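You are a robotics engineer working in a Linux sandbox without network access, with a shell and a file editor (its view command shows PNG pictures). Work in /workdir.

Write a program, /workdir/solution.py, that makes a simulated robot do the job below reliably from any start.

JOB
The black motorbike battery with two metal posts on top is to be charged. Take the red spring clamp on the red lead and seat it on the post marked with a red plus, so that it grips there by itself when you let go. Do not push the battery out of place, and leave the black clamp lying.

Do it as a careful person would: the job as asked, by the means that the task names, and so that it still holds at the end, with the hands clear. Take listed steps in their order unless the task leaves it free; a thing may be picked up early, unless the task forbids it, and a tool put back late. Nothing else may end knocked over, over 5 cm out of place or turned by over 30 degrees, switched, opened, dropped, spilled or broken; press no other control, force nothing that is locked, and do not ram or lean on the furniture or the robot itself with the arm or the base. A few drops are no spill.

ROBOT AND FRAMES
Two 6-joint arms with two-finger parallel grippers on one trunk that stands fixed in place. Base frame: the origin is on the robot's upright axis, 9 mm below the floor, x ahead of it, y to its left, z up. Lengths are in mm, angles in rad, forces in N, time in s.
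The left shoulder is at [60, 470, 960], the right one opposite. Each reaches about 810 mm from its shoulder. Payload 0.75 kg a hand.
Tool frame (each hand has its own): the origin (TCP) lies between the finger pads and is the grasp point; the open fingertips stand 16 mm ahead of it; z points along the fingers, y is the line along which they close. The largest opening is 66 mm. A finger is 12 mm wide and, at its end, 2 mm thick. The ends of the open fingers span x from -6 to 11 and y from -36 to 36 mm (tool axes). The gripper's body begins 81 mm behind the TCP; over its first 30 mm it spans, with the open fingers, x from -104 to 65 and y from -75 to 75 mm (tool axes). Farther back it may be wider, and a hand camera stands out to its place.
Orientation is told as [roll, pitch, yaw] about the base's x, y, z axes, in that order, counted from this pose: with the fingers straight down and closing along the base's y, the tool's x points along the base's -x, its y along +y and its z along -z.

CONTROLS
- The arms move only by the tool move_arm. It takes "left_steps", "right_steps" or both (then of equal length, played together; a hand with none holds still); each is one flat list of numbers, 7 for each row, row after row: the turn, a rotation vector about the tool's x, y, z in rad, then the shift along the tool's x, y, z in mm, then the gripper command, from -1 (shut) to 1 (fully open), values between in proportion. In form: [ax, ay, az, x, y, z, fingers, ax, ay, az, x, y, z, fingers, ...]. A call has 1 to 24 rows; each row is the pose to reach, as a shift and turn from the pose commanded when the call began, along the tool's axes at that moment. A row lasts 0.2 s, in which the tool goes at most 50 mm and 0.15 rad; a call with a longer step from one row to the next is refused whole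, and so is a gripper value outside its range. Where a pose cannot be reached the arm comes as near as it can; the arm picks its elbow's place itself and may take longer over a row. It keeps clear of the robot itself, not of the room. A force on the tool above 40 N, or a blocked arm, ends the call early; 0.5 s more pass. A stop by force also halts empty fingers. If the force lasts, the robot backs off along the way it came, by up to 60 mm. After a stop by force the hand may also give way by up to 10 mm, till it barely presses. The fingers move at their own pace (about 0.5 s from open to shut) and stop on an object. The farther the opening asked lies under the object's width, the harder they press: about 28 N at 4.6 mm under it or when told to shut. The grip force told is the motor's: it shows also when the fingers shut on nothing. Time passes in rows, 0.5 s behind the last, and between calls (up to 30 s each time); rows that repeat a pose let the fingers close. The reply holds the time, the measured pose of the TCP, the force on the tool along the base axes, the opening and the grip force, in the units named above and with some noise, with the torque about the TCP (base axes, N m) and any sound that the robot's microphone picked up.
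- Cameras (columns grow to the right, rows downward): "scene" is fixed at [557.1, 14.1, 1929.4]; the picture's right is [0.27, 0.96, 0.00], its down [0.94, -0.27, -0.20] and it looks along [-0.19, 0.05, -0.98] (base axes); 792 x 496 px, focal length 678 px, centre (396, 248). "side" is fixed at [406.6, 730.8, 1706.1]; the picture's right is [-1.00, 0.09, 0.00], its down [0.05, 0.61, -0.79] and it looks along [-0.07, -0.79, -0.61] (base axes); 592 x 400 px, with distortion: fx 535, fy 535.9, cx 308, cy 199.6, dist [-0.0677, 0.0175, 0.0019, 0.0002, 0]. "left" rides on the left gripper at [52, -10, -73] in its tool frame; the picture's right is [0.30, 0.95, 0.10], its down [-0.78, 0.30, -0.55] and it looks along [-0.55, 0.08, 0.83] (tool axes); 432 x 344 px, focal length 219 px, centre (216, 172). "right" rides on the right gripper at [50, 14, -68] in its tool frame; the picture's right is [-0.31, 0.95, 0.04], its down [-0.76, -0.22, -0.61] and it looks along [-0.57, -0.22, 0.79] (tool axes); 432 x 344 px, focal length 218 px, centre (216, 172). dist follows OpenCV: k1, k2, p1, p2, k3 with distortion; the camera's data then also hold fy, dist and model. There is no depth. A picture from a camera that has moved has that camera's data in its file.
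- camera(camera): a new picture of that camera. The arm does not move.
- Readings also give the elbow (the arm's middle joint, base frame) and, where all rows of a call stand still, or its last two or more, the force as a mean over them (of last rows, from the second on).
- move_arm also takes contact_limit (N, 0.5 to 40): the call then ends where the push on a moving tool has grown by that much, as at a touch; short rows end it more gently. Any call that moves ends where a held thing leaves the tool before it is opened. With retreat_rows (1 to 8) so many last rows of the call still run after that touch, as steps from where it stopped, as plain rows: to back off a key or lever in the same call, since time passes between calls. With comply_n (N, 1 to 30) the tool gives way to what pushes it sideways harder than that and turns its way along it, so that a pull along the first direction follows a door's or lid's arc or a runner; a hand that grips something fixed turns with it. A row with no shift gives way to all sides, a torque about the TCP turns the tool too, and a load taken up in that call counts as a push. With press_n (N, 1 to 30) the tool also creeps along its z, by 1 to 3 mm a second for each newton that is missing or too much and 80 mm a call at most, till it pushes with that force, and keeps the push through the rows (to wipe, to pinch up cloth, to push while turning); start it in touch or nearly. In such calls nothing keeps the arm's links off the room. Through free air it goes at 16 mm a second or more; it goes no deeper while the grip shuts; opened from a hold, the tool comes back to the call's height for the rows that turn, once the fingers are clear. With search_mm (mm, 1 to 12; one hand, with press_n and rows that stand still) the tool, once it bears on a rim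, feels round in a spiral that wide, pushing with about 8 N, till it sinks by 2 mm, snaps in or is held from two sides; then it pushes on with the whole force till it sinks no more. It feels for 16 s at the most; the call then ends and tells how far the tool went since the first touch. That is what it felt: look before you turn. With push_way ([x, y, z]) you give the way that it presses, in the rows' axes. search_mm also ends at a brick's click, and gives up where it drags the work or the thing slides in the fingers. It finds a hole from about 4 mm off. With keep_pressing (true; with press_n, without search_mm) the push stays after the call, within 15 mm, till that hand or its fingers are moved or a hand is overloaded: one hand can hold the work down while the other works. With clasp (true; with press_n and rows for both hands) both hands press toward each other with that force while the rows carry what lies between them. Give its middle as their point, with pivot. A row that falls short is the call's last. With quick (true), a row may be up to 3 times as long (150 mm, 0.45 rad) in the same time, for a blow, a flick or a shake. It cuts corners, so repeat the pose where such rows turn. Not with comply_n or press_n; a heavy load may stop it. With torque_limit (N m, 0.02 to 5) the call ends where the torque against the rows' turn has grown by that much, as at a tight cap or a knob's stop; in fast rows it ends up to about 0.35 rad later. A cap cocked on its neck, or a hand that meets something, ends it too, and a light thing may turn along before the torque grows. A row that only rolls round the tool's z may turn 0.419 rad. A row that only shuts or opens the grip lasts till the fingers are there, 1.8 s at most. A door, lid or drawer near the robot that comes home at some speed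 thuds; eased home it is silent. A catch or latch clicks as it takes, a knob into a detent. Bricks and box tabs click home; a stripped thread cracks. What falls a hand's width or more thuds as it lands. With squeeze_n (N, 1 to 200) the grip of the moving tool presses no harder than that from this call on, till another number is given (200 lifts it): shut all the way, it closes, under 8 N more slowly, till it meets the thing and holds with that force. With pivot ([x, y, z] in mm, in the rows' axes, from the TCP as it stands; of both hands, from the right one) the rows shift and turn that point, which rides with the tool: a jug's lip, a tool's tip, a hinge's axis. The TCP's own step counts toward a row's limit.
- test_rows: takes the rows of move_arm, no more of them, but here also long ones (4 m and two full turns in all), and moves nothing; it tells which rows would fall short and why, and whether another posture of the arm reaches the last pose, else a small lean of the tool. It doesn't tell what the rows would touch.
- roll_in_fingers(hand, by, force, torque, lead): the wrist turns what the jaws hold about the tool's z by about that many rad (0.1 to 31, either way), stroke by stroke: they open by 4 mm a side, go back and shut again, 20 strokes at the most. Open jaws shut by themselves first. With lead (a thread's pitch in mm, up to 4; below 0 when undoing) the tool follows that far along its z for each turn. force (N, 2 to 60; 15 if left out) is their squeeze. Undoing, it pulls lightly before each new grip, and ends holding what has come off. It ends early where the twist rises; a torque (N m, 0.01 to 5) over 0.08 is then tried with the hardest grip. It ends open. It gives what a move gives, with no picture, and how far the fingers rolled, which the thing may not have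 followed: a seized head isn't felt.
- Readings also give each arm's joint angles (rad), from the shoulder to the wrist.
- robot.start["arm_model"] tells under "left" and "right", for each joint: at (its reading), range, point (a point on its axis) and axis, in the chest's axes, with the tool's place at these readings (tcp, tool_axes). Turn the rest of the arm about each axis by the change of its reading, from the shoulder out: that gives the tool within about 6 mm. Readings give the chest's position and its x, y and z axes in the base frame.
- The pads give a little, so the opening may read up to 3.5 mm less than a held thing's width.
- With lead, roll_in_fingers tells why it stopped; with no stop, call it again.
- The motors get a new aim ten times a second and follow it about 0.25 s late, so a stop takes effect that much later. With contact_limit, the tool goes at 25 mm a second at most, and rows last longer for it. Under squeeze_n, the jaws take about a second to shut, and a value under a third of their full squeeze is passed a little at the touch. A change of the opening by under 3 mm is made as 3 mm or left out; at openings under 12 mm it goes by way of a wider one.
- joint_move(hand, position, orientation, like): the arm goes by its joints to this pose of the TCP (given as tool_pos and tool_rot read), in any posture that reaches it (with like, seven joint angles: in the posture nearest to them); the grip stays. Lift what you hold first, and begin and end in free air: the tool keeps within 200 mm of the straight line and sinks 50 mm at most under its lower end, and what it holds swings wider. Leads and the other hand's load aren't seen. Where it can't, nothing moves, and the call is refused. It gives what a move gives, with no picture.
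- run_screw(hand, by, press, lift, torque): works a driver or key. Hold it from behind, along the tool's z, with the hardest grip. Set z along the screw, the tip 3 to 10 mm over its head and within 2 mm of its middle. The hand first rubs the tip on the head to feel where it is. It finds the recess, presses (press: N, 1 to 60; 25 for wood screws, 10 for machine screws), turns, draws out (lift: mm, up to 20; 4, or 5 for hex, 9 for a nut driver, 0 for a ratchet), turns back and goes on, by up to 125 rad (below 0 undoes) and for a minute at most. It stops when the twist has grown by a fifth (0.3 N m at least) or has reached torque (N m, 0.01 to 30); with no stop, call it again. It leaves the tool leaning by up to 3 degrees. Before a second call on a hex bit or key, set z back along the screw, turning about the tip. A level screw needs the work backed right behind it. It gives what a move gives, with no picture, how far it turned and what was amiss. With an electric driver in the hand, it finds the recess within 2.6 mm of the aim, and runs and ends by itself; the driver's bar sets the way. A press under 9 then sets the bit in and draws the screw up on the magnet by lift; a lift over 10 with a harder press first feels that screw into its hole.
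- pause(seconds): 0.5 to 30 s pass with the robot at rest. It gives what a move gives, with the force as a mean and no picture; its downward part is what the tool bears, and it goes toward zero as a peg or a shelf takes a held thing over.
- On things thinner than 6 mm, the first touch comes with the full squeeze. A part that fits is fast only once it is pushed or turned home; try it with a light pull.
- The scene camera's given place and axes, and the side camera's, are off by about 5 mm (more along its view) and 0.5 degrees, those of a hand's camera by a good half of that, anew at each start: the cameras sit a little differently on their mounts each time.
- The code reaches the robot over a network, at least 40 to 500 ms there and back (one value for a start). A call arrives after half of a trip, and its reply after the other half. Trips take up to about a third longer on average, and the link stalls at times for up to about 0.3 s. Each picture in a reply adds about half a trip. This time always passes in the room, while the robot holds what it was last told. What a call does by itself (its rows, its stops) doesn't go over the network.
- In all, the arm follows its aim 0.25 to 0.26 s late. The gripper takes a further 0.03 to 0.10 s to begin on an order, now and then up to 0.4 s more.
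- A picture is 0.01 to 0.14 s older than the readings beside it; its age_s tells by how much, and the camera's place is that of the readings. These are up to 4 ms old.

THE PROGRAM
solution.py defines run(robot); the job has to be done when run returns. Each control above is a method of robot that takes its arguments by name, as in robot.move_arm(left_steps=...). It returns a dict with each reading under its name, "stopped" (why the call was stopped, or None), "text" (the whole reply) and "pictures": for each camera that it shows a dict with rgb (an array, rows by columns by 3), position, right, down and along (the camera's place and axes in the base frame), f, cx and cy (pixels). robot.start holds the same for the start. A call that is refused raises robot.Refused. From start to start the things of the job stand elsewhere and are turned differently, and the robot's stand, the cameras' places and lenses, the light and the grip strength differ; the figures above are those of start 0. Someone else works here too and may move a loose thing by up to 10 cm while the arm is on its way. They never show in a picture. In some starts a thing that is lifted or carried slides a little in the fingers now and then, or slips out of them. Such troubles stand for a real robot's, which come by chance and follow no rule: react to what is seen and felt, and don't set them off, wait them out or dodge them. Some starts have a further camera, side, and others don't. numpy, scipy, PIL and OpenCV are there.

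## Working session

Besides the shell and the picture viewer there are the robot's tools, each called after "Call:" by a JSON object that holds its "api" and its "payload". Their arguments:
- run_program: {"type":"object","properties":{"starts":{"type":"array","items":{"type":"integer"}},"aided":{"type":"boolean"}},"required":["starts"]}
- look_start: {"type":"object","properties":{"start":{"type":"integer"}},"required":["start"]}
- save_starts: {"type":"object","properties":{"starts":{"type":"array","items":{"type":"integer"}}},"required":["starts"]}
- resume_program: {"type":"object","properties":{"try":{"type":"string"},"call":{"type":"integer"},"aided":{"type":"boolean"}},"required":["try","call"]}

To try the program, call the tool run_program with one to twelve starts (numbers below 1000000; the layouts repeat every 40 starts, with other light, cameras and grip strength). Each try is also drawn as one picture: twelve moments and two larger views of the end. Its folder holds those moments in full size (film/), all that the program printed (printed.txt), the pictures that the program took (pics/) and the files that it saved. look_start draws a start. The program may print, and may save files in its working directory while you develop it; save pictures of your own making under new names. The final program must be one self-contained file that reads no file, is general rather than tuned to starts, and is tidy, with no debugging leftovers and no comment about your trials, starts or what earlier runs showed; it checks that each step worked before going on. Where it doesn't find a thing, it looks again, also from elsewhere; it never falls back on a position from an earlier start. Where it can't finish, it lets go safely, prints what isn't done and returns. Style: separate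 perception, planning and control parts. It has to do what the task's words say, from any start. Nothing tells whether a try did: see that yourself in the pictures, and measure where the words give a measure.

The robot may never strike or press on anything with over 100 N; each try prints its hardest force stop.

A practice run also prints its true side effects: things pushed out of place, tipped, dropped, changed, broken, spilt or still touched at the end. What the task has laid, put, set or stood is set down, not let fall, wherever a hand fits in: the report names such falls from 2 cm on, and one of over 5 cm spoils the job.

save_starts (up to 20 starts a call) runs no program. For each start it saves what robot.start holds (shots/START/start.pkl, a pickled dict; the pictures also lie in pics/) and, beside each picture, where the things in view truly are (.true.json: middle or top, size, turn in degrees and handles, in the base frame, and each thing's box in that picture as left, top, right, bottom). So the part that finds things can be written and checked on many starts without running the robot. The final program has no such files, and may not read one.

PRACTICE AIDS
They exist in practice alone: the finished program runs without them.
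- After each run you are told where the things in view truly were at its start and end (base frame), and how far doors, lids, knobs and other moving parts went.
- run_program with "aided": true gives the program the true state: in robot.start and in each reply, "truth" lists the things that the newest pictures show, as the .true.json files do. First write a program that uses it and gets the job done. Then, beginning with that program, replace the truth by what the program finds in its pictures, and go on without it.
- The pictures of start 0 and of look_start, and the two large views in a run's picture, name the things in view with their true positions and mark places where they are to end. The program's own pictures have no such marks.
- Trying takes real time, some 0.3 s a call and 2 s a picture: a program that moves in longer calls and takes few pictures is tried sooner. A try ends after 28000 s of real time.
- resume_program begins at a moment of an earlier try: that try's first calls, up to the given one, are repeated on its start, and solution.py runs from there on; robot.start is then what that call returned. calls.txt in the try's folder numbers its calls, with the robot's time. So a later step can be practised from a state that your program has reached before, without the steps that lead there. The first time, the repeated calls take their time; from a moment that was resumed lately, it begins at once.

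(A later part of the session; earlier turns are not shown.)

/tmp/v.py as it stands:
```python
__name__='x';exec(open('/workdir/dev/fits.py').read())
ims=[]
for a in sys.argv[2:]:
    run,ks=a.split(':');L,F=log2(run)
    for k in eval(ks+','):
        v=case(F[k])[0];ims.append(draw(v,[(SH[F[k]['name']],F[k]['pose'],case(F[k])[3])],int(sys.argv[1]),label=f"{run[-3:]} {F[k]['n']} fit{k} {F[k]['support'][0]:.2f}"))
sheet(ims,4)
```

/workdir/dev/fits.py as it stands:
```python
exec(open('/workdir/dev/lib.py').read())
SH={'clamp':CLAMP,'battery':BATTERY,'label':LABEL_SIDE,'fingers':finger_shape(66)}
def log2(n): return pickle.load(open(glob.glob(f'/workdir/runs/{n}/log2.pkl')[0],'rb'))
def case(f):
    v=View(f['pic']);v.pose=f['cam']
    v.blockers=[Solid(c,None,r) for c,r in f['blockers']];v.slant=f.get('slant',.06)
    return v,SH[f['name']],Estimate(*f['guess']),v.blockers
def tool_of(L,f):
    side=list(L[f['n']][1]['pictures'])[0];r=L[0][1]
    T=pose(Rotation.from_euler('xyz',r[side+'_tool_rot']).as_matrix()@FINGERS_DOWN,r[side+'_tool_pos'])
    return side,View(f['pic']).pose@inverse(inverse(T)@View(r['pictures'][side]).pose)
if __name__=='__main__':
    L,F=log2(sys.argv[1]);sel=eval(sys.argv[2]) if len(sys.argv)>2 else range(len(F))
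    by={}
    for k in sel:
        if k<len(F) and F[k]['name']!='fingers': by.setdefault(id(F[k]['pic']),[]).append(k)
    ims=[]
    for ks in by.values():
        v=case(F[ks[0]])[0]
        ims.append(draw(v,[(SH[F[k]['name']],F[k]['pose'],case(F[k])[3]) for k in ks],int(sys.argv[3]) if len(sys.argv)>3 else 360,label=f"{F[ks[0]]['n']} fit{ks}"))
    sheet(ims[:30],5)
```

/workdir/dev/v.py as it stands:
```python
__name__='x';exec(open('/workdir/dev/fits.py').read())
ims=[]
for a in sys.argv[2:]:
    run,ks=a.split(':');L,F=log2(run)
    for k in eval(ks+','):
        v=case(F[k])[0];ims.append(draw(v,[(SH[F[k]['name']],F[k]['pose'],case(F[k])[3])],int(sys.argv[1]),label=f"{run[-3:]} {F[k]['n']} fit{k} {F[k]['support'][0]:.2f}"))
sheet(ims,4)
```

Call:
{"api": "run_program", "payload": {"starts": [445,441,442,443,444,446,447,448,451,452,454,471]}}

```text
start 445: the program ran to its end; ended at 81 s after 37 calls; force stops 0; side effects: none; picture: runs/060_start445/film.png
truly, at the start (base frame, mm): charging clamp middle [377.0, 196.0, 884.0], turned -91.0 degrees; motorbike battery middle [480.0, 56.0, 948.0], turned -18.0 degrees; clean spark plug middle [435.0, -464.0, 886.0], turned -18.0 degrees; charging clamp middle [379.0, 316.0, 884.0], turned -91.0 degrees; sooty spark plug middle [496.0, -507.0, 886.0], turned 19.0 degrees; red charging lead middle [554.0, 147.0, 880.0]; black charging lead middle [502.0, 376.0, 880.0]; battery pack middle [393.0, -185.0, 903.0], turned -138.0 degrees; charger mode dial middle [652.0, 153.0, 962.0], turned to 0.0 degrees (shut 0.0, open 90.0); spark plug tester switch middle [640.0, -494.0, 934.0], turned to 0.0 degrees (shut 0.0, open 90.0); battery charger switch middle [653.0, 226.0, 934.0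], turned to 0.0 degrees (shut 0.0, open 90.0); spark plug tester test button middle [642.0, -574.0, 917.0], slid to -0.0 (shut 0.0, open 5.0); battery pack middle [527.0, -196.0, 903.0], turned -83.0 degrees; spark plug tester hood middle [737.0, -471.0, 1053.0], turned to -0.0 degrees (shut 0.0, open 100.0)
truly, at the end (base frame, mm): charging clamp middle [525.0, 41.0, 1061.0], turned -173.0 degrees; motorbike battery middle [478.0, 57.0, 948.0], turned -18.0 degrees; clean spark plug middle [435.0, -464.0, 886.0], turned -18.0 degrees; sooty spark plug middle [496.0, -507.0, 886.0], turned 19.0 degrees; charging clamp middle [379.0, 316.0, 884.0], turned -91.0 degrees; black charging lead middle [502.0, 376.0, 880.0]; battery pack middle [393.0, -185.0, 903.0], turned -138.0 degrees; spark plug tester switch middle [640.0, -494.0, 934.0], turned to 0.0 degrees (shut 0.0, open 90.0); tail lamp bulb middle [450.0, -766.0, 888.0], turned -31.0 degrees; spark plug tester test button middle [642.0, -574.0, 917.0], slid to -0.0 (shut 0.0, open 5.0); battery pack middle [527.0, -196.0, 903.0], turned -83.0 degrees; hand brush middle [418.0, 835.0, 916.0], turned -96.0 degrees; spark plug tester hood middle [737.0, -471.0, 1053.0], turned to -0.0 degrees (shut 0.0, open 100.0)
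truly, parts that move: charger mode dial turns from 0 (shut) to 90 (open) degrees: 0 at the start, 0 to 0 on the way, 0 at the end; spark plug tester switch turns from 0 (shut) to 90 (open) degrees: 0 at the start, 0 to 0 on the way, 0 at the end; battery charger switch turns from 0 (shut) to 90 (open) degrees: 0 at the start, 0 to 0 on the way, 0 at the end; spark plug tester test button slides from 0 (shut) to 5 (open) mm: -0 at the start, -0 to -0 on the way, -0 at the end; spark plug tester hood turns from 0 (shut) to 100 (open) degrees: -0 at the start, -0 to -0 on the way, -0 at the end; electrics bench first drawer slides from 0 (shut) to 440 (open) mm: 0 at the start, 0 to 0 on the way, 0 at the end; electrics bench second drawer slides from 0 (shut) to 440 (open) mm: 0 at the start, 0 to 0 on the way, 0 at the end; tool pack charger switch turns from 0 (shut) to 90 (open) degrees: 0 at the start, 0 to 0 on the way, 0 at the end

start 441: the program ran to its end; ended at 77 s after 40 calls; force stops 0; side effects: none; picture: runs/060_start441/film.png
truly, at the start (base frame, mm): charging clamp middle [524.0, -345.0, 879.0], turned -128.0 degrees; motorbike battery middle [476.0, -595.0, 939.0], turned -77.0 degrees; battery pack middle [302.0, -663.0, 897.0], turned -113.0 degrees; charging clamp middle [598.0, -251.0, 879.0], turned -128.0 degrees
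truly, at the end (base frame, mm): charging clamp middle [488.0, -647.0, 1051.0], turned -93.0 degrees; motorbike battery middle [476.0, -595.0, 939.0], turned -77.0 degrees; red charging lead middle [574.0, -554.0, 969.0]; battery pack middle [302.0, -663.0, 897.0], turned -113.0 degrees; battery pack middle [389.0, -759.0, 897.0], turned -144.0 degrees
truly, parts that move: charger mode dial turns from 0 (shut) to 90 (open) degrees: 0 at the start, 0 to 0 on the way, 0 at the end; battery charger switch turns from 0 (shut) to 90 (open) degrees: 0 at the start, 0 to 0 on the way, 0 at the end; electrics bench first drawer slides from 0 (shut) to 440 (open) mm: 0 at the start, 0 to 0 on the way, 0 at the end; electrics bench second drawer slides from 0 (shut) to 440 (open) mm: 0 at the start, 0 to 0 on the way, 0 at the end; tool pack charger switch turns from 0 (shut) to 90 (open) degrees: 0 at the start, 0 to 0 on the way, 0 at the end; electrics bench third drawer slides from 0 (shut) to 440 (open) mm: 0 at the start, 0 to 0 on the way, 0 at the end; injectors drawer slides from 0 (shut) to 133 (open) mm: 0 at the start, 0 to 0 on the way, 0 at the end; spark plug tester switch turns from 0 (shut) to 90 (open) degrees: 0 at the start, 0 to 0 on the way, 0 at the end

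start 442: the program ran to its end; ended at 90 s after 41 calls; force stops 0; side effects: none; picture: runs/060_start442/film.png
truly, at the start (base frame, mm): charging clamp middle [419.0, 142.0, 894.0], turned -90.0 degrees; motorbike battery middle [487.0, 5.0, 954.0], turned -174.0 degrees; charging clamp middle [420.0, 262.0, 894.0], turned -90.0 degrees; clean spark plug middle [466.0, -519.0, 895.0], turned 45.0 degrees; battery pack middle [442.0, -259.0, 912.0], turned -86.0 degrees; sooty spark plug middle [545.0, -560.0, 895.0], turned 20.0 degrees; black charging lead middle [577.0, 340.0, 890.0]; battery pack middle [571.0, -272.0, 912.0], turned -89.0 degrees; red charging lead middle [623.0, 91.0, 890.0]; spark plug tester switch middle [689.0, -545.0, 943.0], turned to 0.0 degrees (shut 0.0, open 90.0)
truly, at the end (base frame, mm): charging clamp middle [433.0, 0.0, 1066.0], turned -114.0 degrees; motorbike battery middle [486.0, 5.0, 954.0], turned -174.0 degrees; clean spark plug middle [466.0, -519.0, 895.0], turned 45.0 degrees; battery pack middle [442.0, -259.0, 912.0], turned -86.0 degrees; sooty spark plug middle [545.0, -560.0, 895.0], turned 20.0 degrees; charging clamp middle [420.0, 262.0, 894.0], turned -90.0 degrees; battery pack middle [571.0, -272.0, 912.0], turned -89.0 degrees; black charging lead middle [577.0, 340.0, 890.0]; spark plug tester switch middle [689.0, -545.0, 943.0], turned to 0.0 degrees (shut 0.0, open 90.0)
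truly, parts that move: spark plug tester switch turns from 0 (shut) to 90 (open) degrees: 0 at the start, 0 to 0 on the way, 0 at the end; charger mode dial turns from 0 (shut) to 90 (open) degrees: 0 at the start, 0 to 0 on the way, 0 at the end; battery charger switch turns from 0 (shut) to 90 (open) degrees: 0 at the start, 0 to 0 on the way, 0 at the end; electrics bench first drawer slides from 0 (shut) to 440 (open) mm: 0 at the start, 0 to 0 on the way, 0 at the end; electrics bench second drawer slides from 0 (shut) to 440 (open) mm: 0 at the start, 0 to 0 on the way, 0 at the end; tool pack charger switch turns from 0 (shut) to 90 (open) degrees: 0 at the start, 0 to 0 on the way, 0 at the end; electrics bench third drawer slides from 0 (shut) to 440 (open) mm: 0 at the start, 0 to 0 on the way, 0 at the end

start 443: the program ran to its end; ended at 106 s after 41 calls; force stops 0; side effects: none; picture: runs/060_start443/film.png
truly, at the start (base frame, mm): charging clamp middle [335.0, 133.0, 878.0], turned -87.0 degrees; motorbike battery middle [475.0, -102.0, 938.0], turned 159.0 degrees; battery pack middle [380.0, -256.0, 896.0], turned -97.0 degrees; charging clamp middle [329.0, 253.0, 878.0], turned -87.0 degrees; red charging lead middle [506.0, 97.0, 874.0]; battery pack middle [497.0, -256.0, 896.0], turned -97.0 degrees; charger mode dial middle [613.0, 110.0, 956.0], turned to 0.0 degrees (shut 0.0, open 90.0); battery charger switch middle [609.0, 183.0, 928.0], turned to 0.0 degrees (shut 0.0, open 90.0); black charging lead middle [463.0, 331.0, 874.0]; tool pack charger switch middle [627.0, -167.0, 928.0], turned to 0.0 degrees (shut 0.0, open 90.0)
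truly, at the end (base frame, mm): charging clamp middle [424.0, -82.0, 1050.0], turned -122.0 degrees; motorbike battery middle [475.0, -102.0, 938.0], turned 159.0 degrees; clean spark plug middle [440.0, -438.0, 880.0], turned 55.0 degrees; sooty spark plug middle [439.0, -567.0, 880.0], turned 4.0 degrees; hand brush middle [332.0, 774.0, 909.0], turned -92.0 degrees; black charging lead middle [463.0, 331.0, 874.0]; battery pack middle [380.0, -256.0, 896.0], turned -97.0 degrees; charging clamp middle [329.0, 253.0, 878.0], turned -87.0 degrees; battery pack middle [497.0, -256.0, 896.0], turned -97.0 degrees; spark plug tester switch middle [646.0, -536.0, 928.0], turned to 0.0 degrees (shut 0.0, open 90.0)
truly, parts that move: charger mode dial turns from 0 (shut) to 90 (open) degrees: 0 at the start, 0 to 0 on the way, 0 at the end; battery charger switch turns from 0 (shut) to 90 (open) degrees: 0 at the start, 0 to 0 on the way, 0 at the end; tool pack charger switch turns from 0 (shut) to 90 (open) degrees: 0 at the start, 0 to 0 on the way, 0 at the end; electrics bench first drawer slides from 0 (shut) to 440 (open) mm: 0 at the start, 0 to 0 on the way, 0 at the end; electrics bench second drawer slides from 0 (shut) to 440 (open) mm: 0 at the start, 0 to 0 on the way, 0 at the end; electrics bench third drawer slides from 0 (shut) to 440 (open) mm: 47.8 at the start, 47.8 to 47.8 on the way, 47.8 at the end; spark plug tester switch turns from 0 (shut) to 90 (open) degrees: 0 at the start, 0 to 0 on the way, 0 at the end

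start 444: the program ran to its end; ended at 208 s after 86 calls; force stops 0; side effects: none; picture: runs/060_start444/film.png
truly, at the start (base frame, mm): charging clamp middle [456.0, 112.0, 894.0], turned -86.0 degrees; motorbike battery middle [454.0, -42.0, 954.0], turned -164.0 degrees; charging clamp middle [447.0, 232.0, 894.0], turned -86.0 degrees; battery pack middle [520.0, -283.0, 912.0], turned -82.0 degrees
truly, at the end (base frame, mm): charging clamp middle [402.0, -58.0, 1066.0], turned -123.0 degrees; motorbike battery middle [454.0, -42.0, 954.0], turned -163.0 degrees; battery pack middle [520.0, -283.0, 912.0], turned -82.0 degrees; charging clamp middle [447.0, 232.0, 894.0], turned -86.0 degrees; clean spark plug middle [611.0, -487.0, 895.0], turned 40.0 degrees; black charging lead middle [596.0, 331.0, 890.0]
truly, parts that move: battery charger switch turns from 0 (shut) to 90 (open) degrees: 0 at the start, 0 to 0 on the way, 0 at the end; charger mode dial turns from 0 (shut) to 90 (open) degrees: 0 at the start, 0 to 0 on the way, 0 at the end; electrics bench first drawer slides from 0 (shut) to 440 (open) mm: 0 at the start, 0 to 0 on the way, 0 at the end; electrics bench second drawer slides from 0 (shut) to 440 (open) mm: 0 at the start, 0 to 0 on the way, 0 at the end; tool pack charger switch turns from 0 (shut) to 90 (open) degrees: 0 at the start, 0 to 0 on the way, 0 at the end; electrics bench third drawer slides from 0 (shut) to 440 (open) mm: 51.7 at the start, 51.7 to 51.7 on the way, 51.7 at the end

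start 446: the program ran to its end; ended at 186 s after 82 calls; force stops 0; side effects: none; picture: runs/060_start446/film.png
truly, at the start (base frame, mm): charging clamp middle [440.0, 164.0, 884.0], turned -88.0 degrees; motorbike battery middle [450.0, 26.0, 945.0], turned 115.0 degrees; charging clamp middle [436.0, 284.0, 884.0], turned -88.0 degrees; battery pack middle [477.0, -231.0, 903.0], turned -105.0 degrees; red charging lead middle [597.0, 137.0, 880.0]; black charging lead middle [555.0, 363.0, 880.0]; battery pack middle [608.0, -222.0, 903.0], turned -90.0 degrees
truly, at the end (base frame, mm): charging clamp middle [427.0, 75.0, 1056.0], turned -158.0 degrees; motorbike battery middle [450.0, 26.0, 945.0], turned 115.0 degrees; charging clamp middle [436.0, 284.0, 884.0], turned -88.0 degrees; clean spark plug middle [559.0, -411.0, 886.0], turned 44.0 degrees; black charging lead middle [555.0, 363.0, 880.0]; sooty spark plug middle [570.0, -589.0, 886.0], turned 27.0 degrees; battery pack middle [477.0, -231.0, 903.0], turned -105.0 degrees
truly, parts that move: battery charger switch turns from 0 (shut) to 90 (open) degrees: 0 at the start, 0 to 0 on the way, 0 at the end; charger mode dial turns from 0 (shut) to 90 (open) degrees: 0 at the start, 0 to 0 on the way, 0 at the end; electrics bench first drawer slides from 0 (shut) to 440 (open) mm: 0 at the start, 0 to 0 on the way, 0 at the end; electrics bench second drawer slides from 0 (shut) to 440 (open) mm: 0 at the start, 0 to 0 on the way, 0 at the end; electrics bench third drawer slides from 0 (shut) to 440 (open) mm: 74.1 at the start, 74.1 to 74.1 on the way, 74.1 at the end; tool pack charger switch turns from 0 (shut) to 90 (open) degrees: 0 at the start, 0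 to 0 on the way, 0 at the end

start 447: the program ran to its end; ended at 111 s after 45 calls; force stops 0; side effects: none; picture: runs/060_start447/film.png
truly, at the start (base frame, mm): charging clamp middle [344.0, 166.0, 897.0], turned -93.0 degrees; motorbike battery middle [376.0, -62.0, 957.0], turned -2.0 degrees; battery pack middle [348.0, -225.0, 915.0], turned -81.0 degrees; charging clamp middle [350.0, 286.0, 897.0], turned -93.0 degrees; battery pack middle [477.0, -231.0, 915.0], turned -111.0 degrees; red charging lead middle [508.0, 123.0, 893.0]; charger mode dial middle [618.0, 115.0, 974.0], turned to 0.0 degrees (shut 0.0, open 90.0); tool pack charger switch middle [605.0, -161.0, 946.0], turned to 0.0 degrees (shut 0.0, open 90.0); clean spark plug middle [412.0, -394.0, 898.0], turned 24.0 degrees; black charging lead middle [486.0, 349.0, 893.0]; battery charger switch middle [622.0, 188.0, 946.0], turned to 0.0 degrees (shut 0.0, open 90.0)
truly, at the end (base frame, mm): charging clamp middle [430.0, -64.0, 1069.0], turned -167.0 degrees; motorbike battery middle [376.0, -62.0, 957.0], turned -2.0 degrees; clean spark plug middle [412.0, -394.0, 898.0], turned 24.0 degrees; sooty spark plug middle [443.0, -540.0, 898.0], turned 17.0 degrees; charging clamp middle [350.0, 286.0, 897.0], turned -93.0 degrees; black charging lead middle [486.0, 349.0, 893.0]; spark plug tester switch middle [587.0, -531.0, 946.0], turned to 0.0 degrees (shut 0.0, open 90.0); battery pack middle [348.0, -225.0, 915.0], turned -81.0 degrees; spark plug tester hood middle [684.0, -511.0, 1066.0], turned to -0.0 degrees (shut 0.0, open 100.0); hand brush middle [405.0, 804.0, 928.0], turned -98.0 degrees; spark plug tester test button middle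 [587.0, -611.0, 929.0], slid to -0.0 (shut 0.0, open 5.0); battery pack middle [477.0, -231.0, 915.0], turned -111.0 degrees
truly, parts that move: charger mode dial turns from 0 (shut) to 90 (open) degrees: 0 at the start, 0 to 0 on the way, 0 at the end; tool pack charger switch turns from 0 (shut) to 90 (open) degrees: 0 at the start, 0 to 0 on the way, 0 at the end; battery charger switch turns from 0 (shut) to 90 (open) degrees: 0 at the start, 0 to 0 on the way, 0 at the end; spark plug tester hood turns from 0 (shut) to 100 (open) degrees: -0 at the start, -0 to -0 on the way, -0 at the end; electrics bench first drawer slides from 0 (shut) to 440 (open) mm: 0 at the start, 0 to 0 on the way, 0 at the end; electrics bench second drawer slides from 0 (shut) to 440 (open) mm: 0 at the start, 0 to 0 on the way, 0 at the end; electrics bench third drawer slides from 0 (shut) to 440 (open) mm: 0 at the start, 0 to 0 on the way, 0 at the end; spark plug tester switch turns from 0 (shut) to 90 (open) degrees: 0 at the start, 0 to 0 on the way, 0 at the end

start 448: the program ran to its end; ended at 92 s after 42 calls; force stops 0; side effects: none; picture: runs/060_start448/film.png
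truly, at the start (base frame, mm): charging clamp middle [344.0, 152.0, 885.0], turned -84.0 degrees; motorbike battery middle [425.0, 15.0, 946.0], turned 96.0 degrees; charging clamp middle [331.0, 272.0, 885.0], turned -84.0 degrees; red charging lead middle [518.0, 133.0, 881.0]; clean spark plug middle [549.0, -432.0, 887.0], turned 58.0 degrees; charger mode dial middle [623.0, 146.0, 963.0], turned to 0.0 degrees (shut 0.0, open 90.0); battery pack middle [413.0, -223.0, 904.0], turned -91.0 degrees; black charging lead middle [473.0, 367.0, 881.0]; sooty spark plug middle [554.0, -529.0, 887.0], turned 26.0 degrees; battery charger switch middle [614.0, 218.0, 935.0], turned to 0.0 degrees (shut 0.0, open 90.0); battery pack middle [526.0, -234.0, 904.0], turned -80.0 degrees; electrics bench first drawer middle [517.0, 122.0, 759.0], slid to 0.0 (shut 0.0, open 440.0)
truly, at the end (base frame, mm): charging clamp middle [419.0, 68.0, 1057.0], turned -159.0 degrees; motorbike battery middle [425.0, 15.0, 946.0], turned 96.0 degrees; clean spark plug middle [549.0, -432.0, 887.0], turned 58.0 degrees; battery pack middle [413.0, -223.0, 904.0], turned -91.0 degrees; black charging lead middle [473.0, 367.0, 881.0]; sooty spark plug middle [554.0, -529.0, 887.0], turned 26.0 degrees; charging clamp middle [331.0, 272.0, 885.0], turned -84.0 degrees; hand brush middle [302.0, 791.0, 917.0], turned -89.0 degrees; battery pack middle [526.0, -234.0, 904.0], turned -80.0 degrees
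truly, parts that move: charger mode dial turns from 0 (shut) to 90 (open) degrees: 0 at the start, 0 to 0 on the way, 0 at the end; battery charger switch turns from 0 (shut) to 90 (open) degrees: 0 at the start, 0 to 0 on the way, 0 at the end; electrics bench first drawer slides from 0 (shut) to 440 (open) mm: 0 at the start, 0 to 0 on the way, 0 at the end; electrics bench second drawer slides from 0 (shut) to 440 (open) mm: 63.7 at the start, 63.7 to 63.7 on the way, 63.7 at the end; tool pack charger switch turns from 0 (shut) to 90 (open) degrees: 0 at the start, 0 to 0 on the way, 0 at the end; electrics bench third drawer slides from 0 (shut) to 440 (open) mm: 0 at the start, 0 to 0 on the way, 0 at the end

start 451: the program ran to its end; ended at 104 s after 43 calls; force stops 0; side effects: none; picture: runs/060_start451/film.png
truly, at the start (base frame, mm): charging clamp middle [466.0, 96.0, 878.0], turned -90.0 degrees; motorbike battery middle [457.0, -133.0, 939.0], turned -125.0 degrees; charging clamp middle [467.0, 216.0, 878.0], turned -90.0 degrees; battery pack middle [491.0, -286.0, 897.0], turned -109.0 degrees; screwdriver middle [420.0, 46.0, 742.0], turned -88.0 degrees
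truly, at the end (base frame, mm): charging clamp middle [426.0, -177.0, 1050.0], turned -128.0 degrees; motorbike battery middle [457.0, -133.0, 939.0], turned -125.0 degrees; clean spark plug middle [555.0, -485.0, 880.0], turned 29.0 degrees; battery pack middle [491.0, -286.0, 897.0], turned -109.0 degrees; charging clamp middle [467.0, 216.0, 878.0], turned -90.0 degrees
truly, parts that move: electrics bench first drawer slides from 0 (shut) to 440 (open) mm: 68.3 at the start, 68.3 to 68.3 on the way, 68.3 at the end; battery charger switch turns from 0 (shut) to 90 (open) degrees: 0 at the start, 0 to 0 on the way, 0 at the end; charger mode dial turns from 0 (shut) to 90 (open) degrees: 0 at the start, 0 to 0 on the way, 0 at the end; electrics bench third drawer slides from 0 (shut) to 440 (open) mm: 0 at the start, 0 to 0 on the way, 0 at the end; tool pack charger switch turns from 0 (shut) to 90 (open) degrees: 0 at the start, 0 to 0 on the way, 0 at the end

start 452: the program ran to its end; ended at 126 s after 45 calls; force stops 0; side effects: none; picture: runs/060_start452/film.png
truly, at the start (base frame, mm): charging clamp middle [350.0, 73.0, 886.0], turned -91.0 degrees; motorbike battery middle [450.0, -139.0, 947.0], turned 118.0 degrees; battery pack middle [383.0, -324.0, 905.0], turned -99.0 degrees; hand brush middle [392.0, 712.0, 917.0], turned -96.0 degrees; battery pack middle [497.0, -332.0, 905.0], turned -88.0 degrees; clean spark plug middle [399.0, -474.0, 888.0], turned 39.0 degrees; charging clamp middle [352.0, 193.0, 886.0], turned -91.0 degrees; black charging lead middle [486.0, 258.0, 882.0]; tool pack charger switch middle [620.0, -247.0, 936.0], turned to 0.0 degrees (shut 0.0, open 90.0); red charging lead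 middle [527.0, 25.0, 882.0]
truly, at the end (base frame, mm): charging clamp middle [424.0, -91.0, 1058.0], turned -121.0 degrees; motorbike battery middle [450.0, -139.0, 947.0], turned 118.0 degrees; clean spark plug middle [399.0, -474.0, 888.0], turned 39.0 degrees; battery pack middle [383.0, -324.0, 905.0], turned -99.0 degrees; hand brush middle [392.0, 712.0, 917.0], turned -96.0 degrees; battery pack middle [497.0, -332.0, 905.0], turned -88.0 degrees; sooty spark plug middle [469.0, -630.0, 888.0], turned 19.0 degrees; black charging lead middle [486.0, 258.0, 882.0]; spark plug tester switch middle [613.0, -617.0, 936.0], turned to 0.0 degrees (shut 0.0, open 90.0); charging clamp middle [352.0, 193.0, 886.0], turned -91.0 degrees; spark plug tester hood middle [710.0, -594.0, 1055.0], turned to -0.0 degrees (shut 0.0, open 100.0)
truly, parts that move: tool pack charger switch turns from 0 (shut) to 90 (open) degrees: 0 at the start, 0 to 0 on the way, 0 at the end; spark plug tester switch turns from 0 (shut) to 90 (open) degrees: 0 at the start, 0 to 0 on the way, 0 at the end; spark plug tester hood turns from 0 (shut) to 100 (open) degrees: -0 at the start, -0 to -0 on the way, -0 at the end; charger mode dial turns from 0 (shut) to 90 (open) degrees: 0 at the start, 0 to 0 on the way, 0 at the end; battery charger switch turns from 0 (shut) to 90 (open) degrees: 0 at the start, 0 to 0 on the way, 0 at the end; electrics bench first drawer slides from 0 (shut) to 440 (open) mm: 0 at the start, 0 to 0 on the way, 0 at the end; electrics bench second drawer slides from 0 (shut) to 440 (open) mm: 0 at the start, 0 to 0 on the way, 0 at the end; electrics bench third drawer slides from 0 (shut) to 440 (open) mm: 0 at the start, 0 to 0 on the way, 0 at the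 end

start 454: the program ran to its end; ended at 95 s after 42 calls; force stops 0; side effects: none; picture: runs/060_start454/film.png
truly, at the start (base frame, mm): charging clamp middle [361.0, 168.0, 890.0], turned -84.0 degrees; motorbike battery middle [407.0, -71.0, 950.0], turned 163.0 degrees; battery pack middle [431.0, -229.0, 908.0], turned -87.0 degrees; charging clamp middle [349.0, 287.0, 890.0], turned -84.0 degrees; battery pack middle [559.0, -206.0, 908.0], turned -94.0 degrees; red charging lead middle [564.0, 127.0, 886.0]; black charging lead middle [455.0, 351.0, 886.0]; charger mode dial middle [640.0, 159.0, 967.0], turned to 0.0 degrees (shut 0.0, open 90.0); battery charger switch middle [632.0, 231.0, 940.0], turned to 0.0 degrees (shut 0.0, open 90.0); tool pack charger switch middle [668.0, -117.0, 940.0], turned to 0.0 degrees (shut 0.0, open 90.0)
truly, at the end (base frame, mm): charging clamp middle [355.0, -56.0, 1062.0], turned -112.0 degrees; motorbike battery middle [407.0, -71.0, 950.0], turned 163.0 degrees; clean spark plug middle [476.0, -391.0, 892.0], turned 76.0 degrees; black charging lead middle [455.0, 351.0, 886.0]; charging clamp middle [349.0, 287.0, 890.0], turned -84.0 degrees; sooty spark plug middle [565.0, -515.0, 892.0], turned 26.0 degrees; hand brush middle [325.0, 807.0, 921.0], turned -89.0 degrees; battery pack middle [431.0, -229.0, 908.0], turned -87.0 degrees
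truly, parts that move: charger mode dial turns from 0 (shut) to 90 (open) degrees: 0 at the start, 0 to 0 on the way, 0 at the end; battery charger switch turns from 0 (shut) to 90 (open) degrees: 0 at the start, 0 to 0 on the way, 0 at the end; tool pack charger switch turns from 0 (shut) to 90 (open) degrees: 0 at the start, 0 to 0 on the way, 0 at the end; electrics bench first drawer slides from 0 (shut) to 440 (open) mm: 0 at the start, 0 to 0 on the way, 0 at the end; electrics bench second drawer slides from 0 (shut) to 440 (open) mm: 0 at the start, 0 to 0 on the way, 0 at the end; electrics bench third drawer slides from 0 (shut) to 440 (open) mm: 0 at the start, 0 to 0 on the way, 0 at the end

start 471: the program ran to its end; ended at 128 s after 54 calls; force stops 0; side effects: none; picture: runs/060_start471/film.png
truly, at the start (base frame, mm): charging clamp middle [389.0, 149.0, 888.0], turned -80.0 degrees; motorbike battery middle [403.0, 43.0, 924.0], turned 91.0 degrees; charging clamp middle [383.0, 257.0, 888.0], turned -87.0 degrees; clean spark plug middle [466.0, -511.0, 890.0], turned 14.0 degrees; black charging lead middle [500.0, 337.0, 884.0]; sooty spark plug middle [542.0, -527.0, 890.0], turned -33.0 degrees; battery pack middle [441.0, -241.0, 907.0], turned -83.0 degrees; red charging lead middle [572.0, 105.0, 884.0]; charger mode dial middle [667.0, 116.0, 966.0], turned to 0.0 degrees (shut 0.0, open 90.0); battery charger switch middle [663.0, 189.0, 938.0], turned to 0.0 degrees (shut 0.0, open 90.0); battery pack middle [566.0, -243.0, 907.0], turned -78.0 degrees
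truly, at the end (base frame, mm): charging clamp middle [291.0, 96.0, 924.0], turned 91.0 degrees; motorbike battery middle [403.0, 43.0, 924.0], turned 91.0 degrees; clean spark plug middle [466.0, -511.0, 890.0], turned 14.0 degrees; charging clamp middle [383.0, 257.0, 888.0], turned -87.0 degrees; black charging lead middle [500.0, 337.0, 884.0]; sooty spark plug middle [542.0, -527.0, 890.0], turned -33.0 degrees; battery pack middle [441.0, -241.0, 907.0], turned -83.0 degrees
truly, parts that move: charger mode dial turns from 0 (shut) to 90 (open) degrees: 0 at the start, 0 to 0 on the way, 0 at the end; battery charger switch turns from 0 (shut) to 90 (open) degrees: 0 at the start, 0 to 0 on the way, 0 at the end; electrics bench first drawer slides from 0 (shut) to 440 (open) mm: 0 at the start, 0 to 0 on the way, 0 at the end; electrics bench second drawer slides from 0 (shut) to 440 (open) mm: 0 at the start, 0 to 0 on the way, 0 at the end; electrics bench third drawer slides from 0 (shut) to 440 (open) mm: 56 at the start, 56 to 56 on the way, 56 at the end; tool pack charger switch turns from 0 (shut) to 90 (open) degrees: 0 at the start, 0 to 0 on the way, 0 at the end; spark plug tester switch turns from 0 (shut) to 90 (open) degrees: 0 at the start, 0 to 0 on the way, 0 at the end; spark plug tester hood turns from 0 (shut) to 100 (open) degrees: -0 at the start, -0 to -0 on the way, -0 at the end
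```

```bash
cd /workdir; for d in runs/060_*; do echo "$d: $(grep -h 'Setback\|grips\|Not done' $d/printed.txt | tr '\n' ' ')"; done; grep -v "^ *fit" runs/060_start444/printed.txt | cut -c1-130 | sed -n 14,90p
```

```text
runs/060_start441: The red clamp grips the plus post. 
runs/060_start442: The red clamp grips the plus post. 
runs/060_start443: The red clamp grips the plus post. 
runs/060_start444: Setback: the left arm: stopped in row 4 (left hand): the held thing left the tool; the commanded pose is now the measured one. Setback: the left arm: stopped in row 6 (left hand): the held thing left the tool; the commanded pose is now the measured one. The red clamp grips the plus post. 
runs/060_start445: The red clamp grips the plus post. 
runs/060_start446: Setback: the fingers did not close on the clamp as meant. Setback: the fingers did not close on the clamp as meant. The red clamp grips the plus post. 
runs/060_start447: The red clamp grips the plus post. 
runs/060_start448: The red clamp grips the plus post. 
runs/060_start451: The red clamp grips the plus post. 
runs/060_start452: The red clamp grips the plus post. 
runs/060_start454: The red clamp grips the plus post. 
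runs/060_start471: The red clamp grips the plus post. 
14 cam left
15 l take_hold>settle 41.7 [425.7, 106.7, 903.9] e,w 0.85 1.51 F [6.22, -3.56, 8.25] gap 42.0  
16 cam left
17 l pick_up>take_hold>set_opening 44.2 [425.4, 106.5, 903.7] e,w 0.85 1.51 F [2.29, -0.43, 6.77] gap 21.6  
18 l pick_up>lift 45.8 [422.5, 107.8, 916.1] e,w 0.81 1.573 F [-13.6, 11.0, -6.0] gap 21.6  
19 cam left
20 l pick_up>lift 48.3 [431.2, 107.3, 987.7] e,w 0.8 1.55 F [-8.0, 5.9, -1.2] gap 0.0 stopped in row 4 (left hand): the held thing
Setback: the left arm: stopped in row 4 (left hand): the held thing left the tool; the commanded pose is now the measured one.
21 l recover>let_go>set_opening 50.2 [430.8, 106.8, 986.7] e,w 0.8 1.55 F [-11.06, 9.39, -2.18] gap 42.0  
22 l recover>let_go 53.2 [427.8, 130.7, 1060.4] e,w 0.57 1.826 F [-10.5, 7.2, -10.5] gap 42.0  
23 l run>recover>set_opening 55.0 [428.1, 131.0, 1060.4] e,w 0.57 1.826 F [5.11, -3.98, 0.61] gap 66.0  
24 cam scene
25 l park>travel 62.1 [324.0, 470.5, 1204.6] e,w 1.36 1.665 F [10.18, -1.14, 12.06] gap 66.0  
26 cam scene
27 l approach>travel 70.0 [393.8, 156.6, 1060.0] e,w 0.66 1.958 F [-19.59, 14.93, -10.93] gap 66.0  
28 cam left
29 cam scene
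30 l pick_up>take_hold>set_opening 74.4 [393.8, 156.6, 1060.0] e,w 0.66 1.958 F [-13.67, 10.8, -6.52] gap 42.0  
31 l take_hold>settle 78.2 [424.6, 117.2, 971.6] e,w 0.64 1.775 F [3.16, -1.56, 6.39] gap 42.0  
32 cam left
33 l take_hold>settle 81.6 [422.4, 114.8, 927.4] e,w 0.78 1.627 F [-5.87, 5.09, 1.29] gap 42.0  
34 l take_hold>settle 85.0 [427.5, 114.4, 931.4] e,w 0.76 1.63 F [0.61, 0.1, 5.04] gap 42.0  
35 l take_hold>settle 88.4 [424.3, 115.0, 931.7] e,w 0.78 1.623 F [3.96, -2.31, 5.78] gap 42.0  
36 cam left
37 l take_hold>settle 91.9 [422.9, 111.5, 904.5] e,w 0.83 1.552 F [0.71, -0.15, 5.07] gap 42.0  
38 cam left
39 l pick_up>take_hold>set_opening 94.4 [422.8, 111.4, 904.5] e,w 0.83 1.552 F [-1.14, 1.91, 5.0] gap 21.6  
40 l pick_up>lift 96.0 [422.1, 112.4, 920.0] e,w 0.78 1.616 F [-15.8, 12.8, -4.5] gap 21.6  
41 cam left
42 l pick_up>lift 99.1 [431.1, 114.8, 1032.7] e,w 0.78 1.571 F [-2.6, 2.0, -1.6] gap 0.0 stopped in row 6 (left hand): the held th
Setback: the left arm: stopped in row 6 (left hand): the held thing left the tool; the commanded pose is now the measured one.
43 l recover>let_go>set_opening 100.9 [431.1, 114.8, 1032.7] e,w 0.78 1.571 F [-1.82, 1.24, -1.01] gap 41.6  
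44 l recover>let_go 103.9 [421.8, 141.4, 1108.8] e,w 0.54 1.85 F [-3.6, 1.5, -9.4] gap 41.6  
45 l run>recover>set_opening 105.7 [420.8, 142.3, 1112.8] e,w 0.52 1.861 F [-6.23, 3.72, -10.34] gap 65.6  
46 cam scene
47 l park>travel 112.5 [320.2, 470.9, 1206.9] e,w 1.37 1.656 F [9.61, -1.15, 11.96] gap 65.6  
48 cam scene
49 l approach>travel 120.2 [390.8, 154.6, 1064.4] e,w 0.65 1.962 F [-19.1, 14.83, -11.28] gap 65.6  
50 cam left
51 cam scene
52 l pick_up>take_hold>set_opening 124.4 [391.2, 154.2, 1064.4] e,w 0.65 1.96 F [-3.53, 3.9, 0.59] gap 41.6  
53 l take_hold>settle 128.2 [421.6, 116.1, 986.3] e,w 0.64 1.78 F [3.09, -1.83, 6.54] gap 41.6  
54 cam left
55 l take_hold>settle 131.6 [425.5, 103.6, 929.4] e,w 0.69 1.672 F [3.41, -1.82, 6.07] gap 41.6  
56 cam left
57 l take_hold>settle 135.1 [422.8, 101.1, 903.8] e,w 0.76 1.588 F [-2.56, 2.68, 4.35] gap 41.6  
58 cam left
59 l pick_up>take_hold>set_opening 137.6 [422.5, 102.4, 902.7] e,w 0.76 1.595 F [-5.84, 5.84, 3.52] gap 21.6  
60 l pick_up>lift 139.2 [419.9, 103.5, 915.6] e,w 0.72 1.653 F [-11.8, 11.3, -6.3] gap 21.2  
61 cam left
62 l pick_up>lift 142.2 [432.7, 106.8, 1048.6] e,w 0.71 1.597 F [16.5, -14.8, 3.7] gap 21.2  
63 cam scene
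64 cam left
65 l find_post>travel 149.0 [361.3, -29.8, 1089.6] e,w 0.92 1.04 F [9.65, -21.57, 5.36] gap 21.2  
66 cam left
67 l line_up>settle 153.2 [348.0, -34.3, 1072.2] e,w 1.24 0.71 F [0.98, -0.81, 5.1] gap 21.2  
68 cam left
69 l line_up>settle 157.4 [376.9, -51.4, 1060.1] e,w 1.2 0.614 F [0.67, -1.58, 5.84] gap 21.2  
70 cam left
71 l line_up>settle 161.7 [379.7, -50.8, 1054.9] e,w 1.33 0.534 F [0.26, -1.68, 5.11] gap 21.2  
72 cam left
73 l line_up>settle 166.2 [378.1, -48.8, 1059.1] e,w 1.44 0.585 F [1.69, -1.32, 5.38] gap 21.2  
74 cam left
75 l land>settle 170.0 [379.2, -49.3, 1033.1] e,w 1.47 0.607 F [1.22, 1.06, 4.44] gap 21.2  
76 l land>settle 173.6 [377.7, -48.8, 1039.7] e,w 1.47 0.607 F [1.62, -1.38, 5.55] gap 21.0  
77 l land>settle 177.0 [376.3, -48.6, 1037.8] e,w 1.47 0.609 F [1.86, -1.21, 5.33] gap 21.0  
78 l land>settle 180.5 [376.8, -46.4, 1037.8] e,w 1.48 0.614 F [1.76, -1.61, 5.88] gap 21.0  
79 l land>press 183.3 [377.0, -48.7, 1031.3] e,w 1.48 0.616 F [-1.47, 8.31, 11.36] gap 21.0  
80 l push_on>press 185.9 [377.8, -49.0, 1029.9] e,w 1.48 0.614 F [-0.45, 9.55, 19.38] gap 21.0  snap
81 l push_on>press 189.5 [377.6, -48.9, 1030.1] e,w 1.48 0.616 F [1.7, -6.99, 3.76] gap 21.0  
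82 l release>let_go>set_opening 192.2 [377.6, -48.9, 1030.2] e,w 1.48 0.616 F [-1.01, 2.11, -0.41] gap 66.0  
83 l release>let_go 195.0 [323.1, -13.0, 1052.4] e,w 1.67 0.689 F [7.2, -16.0, -3.0] gap 66.0  
84 cam left
85 l park>travel 203.0 [456.6, 376.5, 1147.7] e,w 1.52 1.21 F [2.4, -1.7, -8.0] gap 66.0  
86 l park>travel 208.0 [322.3, 472.3, 1202.9] e,w 1.38 1.648 F [3.25, -1.39, -7.94] gap 66.0  
The red clamp grips the plus post.
cpu 26.507546583
```

```bash
cd /workdir; cut -c1-130 runs/060_start446/printed.txt | sed -n 14,105p; cat dev/full.py
```

```text
      fit7 fingers [ 413.5  233.5 1056.3] d [ 1.  -0.1  1.7] [-0.2  0.2  0.1] Q 0.4
      fit8 clamp [396.  165.1 897.9] d [ 5.5 -4.6  2.7] [-3.3  2.1  0. ] Q 0.86
      fit9 clamp [396.  165.4 899. ] d [ 6.2 -7.4 -2.4] [-3.5  1.4 -0.2] Q 0.86
      fit10 clamp [506.4 177.3 895.4] d [2.9 5.6 0.3] [ 5.1  3.8 -1. ] Q 0.46
      fit11 clamp [417.9 201.1 896. ] d [ 3.4  1.2 -0.8] [-0.5  1.5  0.5] Q 0.27
7 cam scene
      fit12 battery [ 449.    25.3 1006.9] d [ 0.   0.  -0.1] [ 0.3  0.1 -0.1] Q 0.98
      fit13 battery [ 449.    25.3 1007. ] d [0. 0. 0.] [ 0.3  0.1 -0.1] Q 0.98
8 l pick_up>take_hold>set_opening 24.2 [414.5, 233.8, 1057.6] e,w 1.1 1.681 F [-12.7, 5.84, -4.78] gap 42.0  
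9 l take_hold>settle 27.4 [414.2, 202.0, 988.4] e,w 1.24 1.464 F [3.2, -0.57, 6.37] gap 42.0  
10 cam left
      fit14 clamp [394.7 166.2 899.6] d [ 1.7 -1.1 -1.4] [-0.1 -0.8  0.1] Q 0.89
11 l take_hold>settle 30.6 [409.1, 182.7, 935.9] e,w 1.3 1.344 F [3.46, -0.6, 5.73] gap 42.0  
12 cam left
      fit15 clamp [394.7 166.2 899.9] d [ 0.3  0.  -0.1] [0.1 0.1 0.1] Q 0.92
13 l take_hold>settle 33.8 [410.1, 170.9, 913.8] e,w 1.31 1.283 F [3.72, -0.63, 5.61] gap 42.0  
14 cam left
      fit16 clamp [394.9 166.3 899.7] d [-0.2 -0.1  0.2] [-0.   0.1  0.1] Q 0.94
15 l pick_up>take_hold>set_opening 36.2 [409.2, 170.8, 913.2] e,w 1.31 1.283 F [3.24, -0.37, 5.22] gap 0.0  
16 l pick_up>lift 37.8 [405.4, 172.0, 920.1] e,w 1.29 1.333 F [-3.9, 1.1, -7.4] gap 0.0  
17 l pick_up>lift 39.4 [409.4, 170.6, 913.3] e,w 1.31 1.283 F [3.9, -0.5, 5.3] gap 0.0  
Setback: the fingers did not close on the clamp as meant.
18 l recover>let_go>set_opening 41.2 [409.4, 169.7, 915.2] e,w 1.31 1.285 F [3.45, -0.5, 8.72] gap 41.3  
19 l recover>let_go 44.2 [427.7, 195.7, 982.6] e,w 1.12 1.541 F [-1.6, -1.2, -8.9] gap 41.6  
20 l run>recover>set_opening 46.0 [428.9, 196.1, 985.9] e,w 1.12 1.538 F [6.24, -4.1, -4.07] gap 65.7  
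21 cam scene
      fit17 battery [ 449.    25.3 1007. ] d [0. 0. 0.] [0.3 0.1 0. ] Q 0.97
      fit18 battery [ 449.    25.3 1006.9] d [ 0.  0. -0.] [0.3 0.1 0. ] Q 0.97
22 l park>travel 52.4 [323.3, 472.3, 1208.1] e,w 1.36 1.653 F [9.05, -1.34, 9.25] gap 65.7  
23 cam scene
      fit19 clamp [416.3  31.7 895.9] d [ -1.3  -6.4 -32.6] [ 1.1 -1.7  0.6] Q 0.17
      fit20 clamp [393.  162.2 895.1] d [ 0.1 -2.  -0.7] [-1.3 -1.1 -0.6] Q 0.84
      fit21 clamp [503.1 164.2 896.8] d [ 1.8 -3.6 -1.7] [-4.  -0.3  0.3] Q 0.39
24 l approach>travel 59.5 [411.4, 217.3, 1057.7] e,w 0.99 1.773 F [-16.82, 7.83, -8.77] gap 65.7  
25 cam left
      fit22 fingers [ 409.8  216.7 1059.1] d [ 1.9 -0.8 -0.1] [-0.2  0.3  0.2] Q 0.45
      fit23 clamp [397.1 166.  897.8] d [ 3.1 -3.3  4.3] [-3.8  2.5  0.1] Q 0.87
      fit24 clamp [397.2 166.2 899.2] d [ 4.1 -6.  -0.8] [-3.9  1.6 -0.4] Q 0.86
      fit25 clamp [508.1 186.9 890.8] d [-4.4 -1.  -1.6] [-0.6  2.5  0.1] Q 0.48
26 cam scene
      fit26 battery [ 449.    25.3 1006.9] d [-0.   0.  -0.1] [ 0.3  0.1 -0. ] Q 0.97
      fit27 battery [ 449.    25.3 1006.8] d [-0.   0.  -0.1] [ 0.3  0.1 -0. ] Q 0.97
27 l pick_up>take_hold>set_opening 63.6 [411.2, 217.0, 1057.8] e,w 0.99 1.773 F [-16.07, 7.83, -7.55] gap 41.6  
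28 l take_hold>settle 66.8 [411.9, 191.6, 979.7] e,w 1.15 1.539 F [3.15, -0.51, 6.09] gap 41.6  
29 cam left
      fit28 clamp [396.2 167.1 899.9] d [ 2.1 -1.2 -1. ] [-0.3 -1.4  0.1] Q 0.91
30 l take_hold>settle 70.0 [410.5, 178.7, 935.7] e,w 1.19 1.457 F [2.96, -0.89, 5.37] gap 41.6  
31 cam left
      fit29 clamp [396.1 167.2 900.1] d [ 0.2 -0.  -0.1] [ 0.   0.1 -0.3] Q 0.92
32 l take_hold>settle 73.2 [411.4, 173.0, 912.0] e,w 1.21 1.395 F [3.51, -0.79, 5.65] gap 41.6  
33 cam left
      fit30 clamp [395.6 167.4 899.9] d [-0.2 -0.3 -0.4] [0.  0.2 0.1] Q 0.91
34 l take_hold>settle 76.9 [408.5, 170.4, 910.5] e,w 1.22 1.393 F [-0.77, 1.56, 3.73] gap 41.6  
35 cam left
      fit31 clamp [396.1 167.  899.8] d [-0.1  0.4  0.4] [0. 0. 0.] Q 0.92
36 l pick_up>take_hold>set_opening 79.3 [408.2, 170.2, 910.2] e,w 1.22 1.393 F [-0.9, 1.85, 3.89] gap 0.0  
37 l pick_up>lift 80.9 [404.5, 171.5, 918.6] e,w 1.19 1.449 F [-2.9, 1.3, -7.7] gap 0.0  
38 l pick_up>lift 82.5 [408.6, 170.0, 910.9] e,w 1.21 1.395 F [2.8, -1.9, 6.2] gap 0.0  
Setback: the fingers did not close on the clamp as meant.
39 l recover>let_go>set_opening 84.3 [407.3, 169.1, 909.4] e,w 1.22 1.388 F [-1.41, 0.62, 3.08] gap 41.7  
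40 l recover>let_go 87.3 [428.8, 189.3, 975.5] e,w 1.0 1.646 F [-1.2, -0.1, -7.9] gap 41.7  
41 l run>recover>set_opening 89.1 [430.1, 189.8, 978.0] e,w 0.99 1.651 F [4.54, -2.36, -5.36] gap 65.7  
42 cam scene
      fit32 battery [ 449.    25.4 1007.2] d [ 0.  -0.1  0.3] [0.3 0.1 0. ] Q 0.97
      fit33 battery [ 449.    25.3 1007.1] d [ 0.  -0.1  0.3] [0.3 0.1 0. ] Q 0.97
43 l park>travel 95.7 [322.4, 472.2, 1208.3] e,w 1.36 1.653 F [8.87, -1.41, 9.5] gap 65.7  
44 cam scene
      fit34 clamp [416.6  31.9 896.5] d [ -1.   -6.5 -32.4] [ 1.1 -1.5  0.4] Q 0.18
      fit35 clamp [395.2 149.  892.1] d [-3.2  0.9 -1.4] [ 0.4 -0.7 -0. ] Q 0.79
      fit36 clamp [505.2 162.  893.9] d [-1.4 -0.9 -1.1] [-2.  -1.5  1.9] Q 0.45
45 l approach>travel 102.5 [399.3, 225.1, 1055.7] e,w 1.27 1.515 F [-12.37, 6.08, -5.34] gap 65.7  
46 cam left
      fit37 fingers [ 397.3  224.3 1063.8] d [ 4.5 -3.1 -6.2] [-0.3  0.3  0.1] Q 0.73
      fit38 clamp [399.7 153.7 884.6] d [-7.1 -3.4  6. ] [-3.9  1.7  0.3] Q 0.86
      fit39 clamp [399.6 153.7 884.7] d [-7.2 -0.8  3.5] [-3.9  1.5 -0.1] Q 0.87
      fit40 clamp [507.3 177.8 884.1] d [-8.3 -4.5 -2.6] [-0.4 -1.3  0.1] Q 0.32
      fit41 clamp [407.3 197.  892.4] d [ 0.2  0.3 -0.7] [-0.4  1.9  0.7] Q 0.27
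47 cam scene
      fit42 battery [ 449.    25.3 1006.9] d [-0.   0.1 -0.3] [ 0.3  0.1 -0. ] Q 0.97
      fit43 battery [ 449.    25.3 1006.9] d [-0.   0.1 -0.3] [ 0.3  0.1 -0. ] Q 0.97
48 l pick_up>take_hold>set_opening 106.7 [399.2, 224.1, 1055.6] e,w 1.27 1.513 F [-5.69, 3.59, -1.57] gap 41.7  
49 l take_hold>settle 110.3 [408.4, 193.8, 968.3] e,w 1.38 1.286 F [3.52, -0.49, 6.06] gap 41.7  
50 cam left
      fit44 clamp [398.3 154.7 885.8] d [ 1.1 -1.2 -1.2] [-0.2 -0.4  0. ] Q 0.9
51 l take_hold>settle 113.5 [410.8, 174.3, 925.0] e,w 1.41 1.169 F [2.99, -0.42, 5.57] gap 41.7  
52 cam left
      fit45 clamp [398.1 154.6 885.6] d [-0.2  0.  -0.2] [0.1 0.3 0.1] Q 0.94
53 l take_hold>settle 116.7 [410.4, 162.4, 898.7] e,w 1.41 1.117 F [3.73, -0.75, 6.12] gap 41.6  
54 cam left
      fit46 clamp [398.3 154.5 885.3] d [-0.4  0.1  0.2] [0.1 0.2 0.1] Q 0.92
55 l pick_up>take_hold>set_opening 119.1 [410.3, 161.6, 898.8] e,w 1.41 1.115 F [6.85, -1.97, 9.08] gap 23.7  
56 l pick_up>lift 120.6 [405.4, 164.6, 903.0] e,w 1.39 1.166 F [0.6, -0.5, -9.0] gap 21.3  
exec(open('/workdir/dev/fits.py').read().split("if __name__")[0])
# full.py size cols box run:n,n run:n
size,cols,bx=int(sys.argv[1]),int(sys.argv[2]),eval(sys.argv[3])
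ims=[]
for a in sys.argv[4:]:
  run,ns=a.split(':');L,F=log2(run)
  for n in map(int,ns.split(',')):
    ks=[k for k,f in enumerate(F) if f['n']==n and f['name']!='fingers']
    ks=list({F[k]['name']:k for k in sorted(ks,key=lambda k:sum(F[k]['support']))}.values())
    if ks: v=case(F[ks[0]])[0]
    else: v=View(list(L[n][1]['pictures'].values())[0])
    items=[(SH[F[k]['name']],F[k]['pose'],case(F[k])[3]) for k in ks]
    if not items: items=[(CLAMP,v.pose@pose(place=(0,0,-500)),())]
    ims.append(draw(v,items,size,label=f"{run} {n} fit{ks}",box_=bx or (*(v.size/2),v.size.max()/2)))
sheet(ims,cols)
```

```bash
cd /workdir; export OMP_NUM_THREADS=1 OPENBLAS_NUM_THREADS=1; grep fingers runs/060_start446/printed.txt | grep fit; cat dev/fits.py | head -50; python dev/v.py 420 060_start446:0,7,22,37 || cat dev/v.py
```

```text
      fit0 fingers [ 302.7  188.8 1146.9] d [-0.9  1.7  6.1] [-0.2  0.3  0.1] Q 0.54
      fit1 fingers [ 273.8  -93.5 1151.5] d [ 2.  -1.6  1.5] [ 0.3  0.  -0. ] Q 0.77
      fit7 fingers [ 413.5  233.5 1056.3] d [ 1.  -0.1  1.7] [-0.2  0.2  0.1] Q 0.4
      fit22 fingers [ 409.8  216.7 1059.1] d [ 1.9 -0.8 -0.1] [-0.2  0.3  0.2] Q 0.45
      fit37 fingers [ 397.3  224.3 1063.8] d [ 4.5 -3.1 -6.2] [-0.3  0.3  0.1] Q 0.73
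      fit76 fingers [ 397.4  149.1 1056. ] d [ 1.6 -5.4  2.3] [ 0.   0.1 -0.6] Q 0.8
exec(open('/workdir/dev/lib.py').read())
SH={'clamp':CLAMP,'battery':BATTERY,'label':LABEL_SIDE,'fingers':finger_shape(66)}
def log2(n): return pickle.load(open(glob.glob(f'/workdir/runs/{n}/log2.pkl')[0],'rb'))
def case(f):
    v=View(f['pic']);v.pose=f['cam']
    v.blockers=[Solid(c,None,r) for c,r in f['blockers']];v.slant=f.get('slant',.06)
    return v,SH[f['name']],Estimate(*f['guess']),v.blockers
def tool_of(L,f):
    side=list(L[f['n']][1]['pictures'])[0];r=L[0][1]
    T=pose(Rotation.from_euler('xyz',r[side+'_tool_rot']).as_matrix()@FINGERS_DOWN,r[side+'_tool_pos'])
    return side,View(f['pic']).pose@inverse(inverse(T)@View(r['pictures'][side]).pose)
if __name__=='__main__':
    L,F=log2(sys.argv[1]);sel=eval(sys.argv[2]) if len(sys.argv)>2 else range(len(F))
    by={}
    for k in sel:
        if k<len(F) and F[k]['name']!='fingers': by.setdefault(id(F[k]['pic']),[]).append(k)
    ims=[]
    for ks in by.values():
        v=case(F[ks[0]])[0]
        ims.append(draw(v,[(SH[F[k]['name']],F[k]['pose'],case(F[k])[3]) for k in ks],int(sys.argv[3]) if len(sys.argv)>3 else 360,label=f"{F[ks[0]]['n']} fit{ks}"))
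    sheet(ims[:30],5)
```

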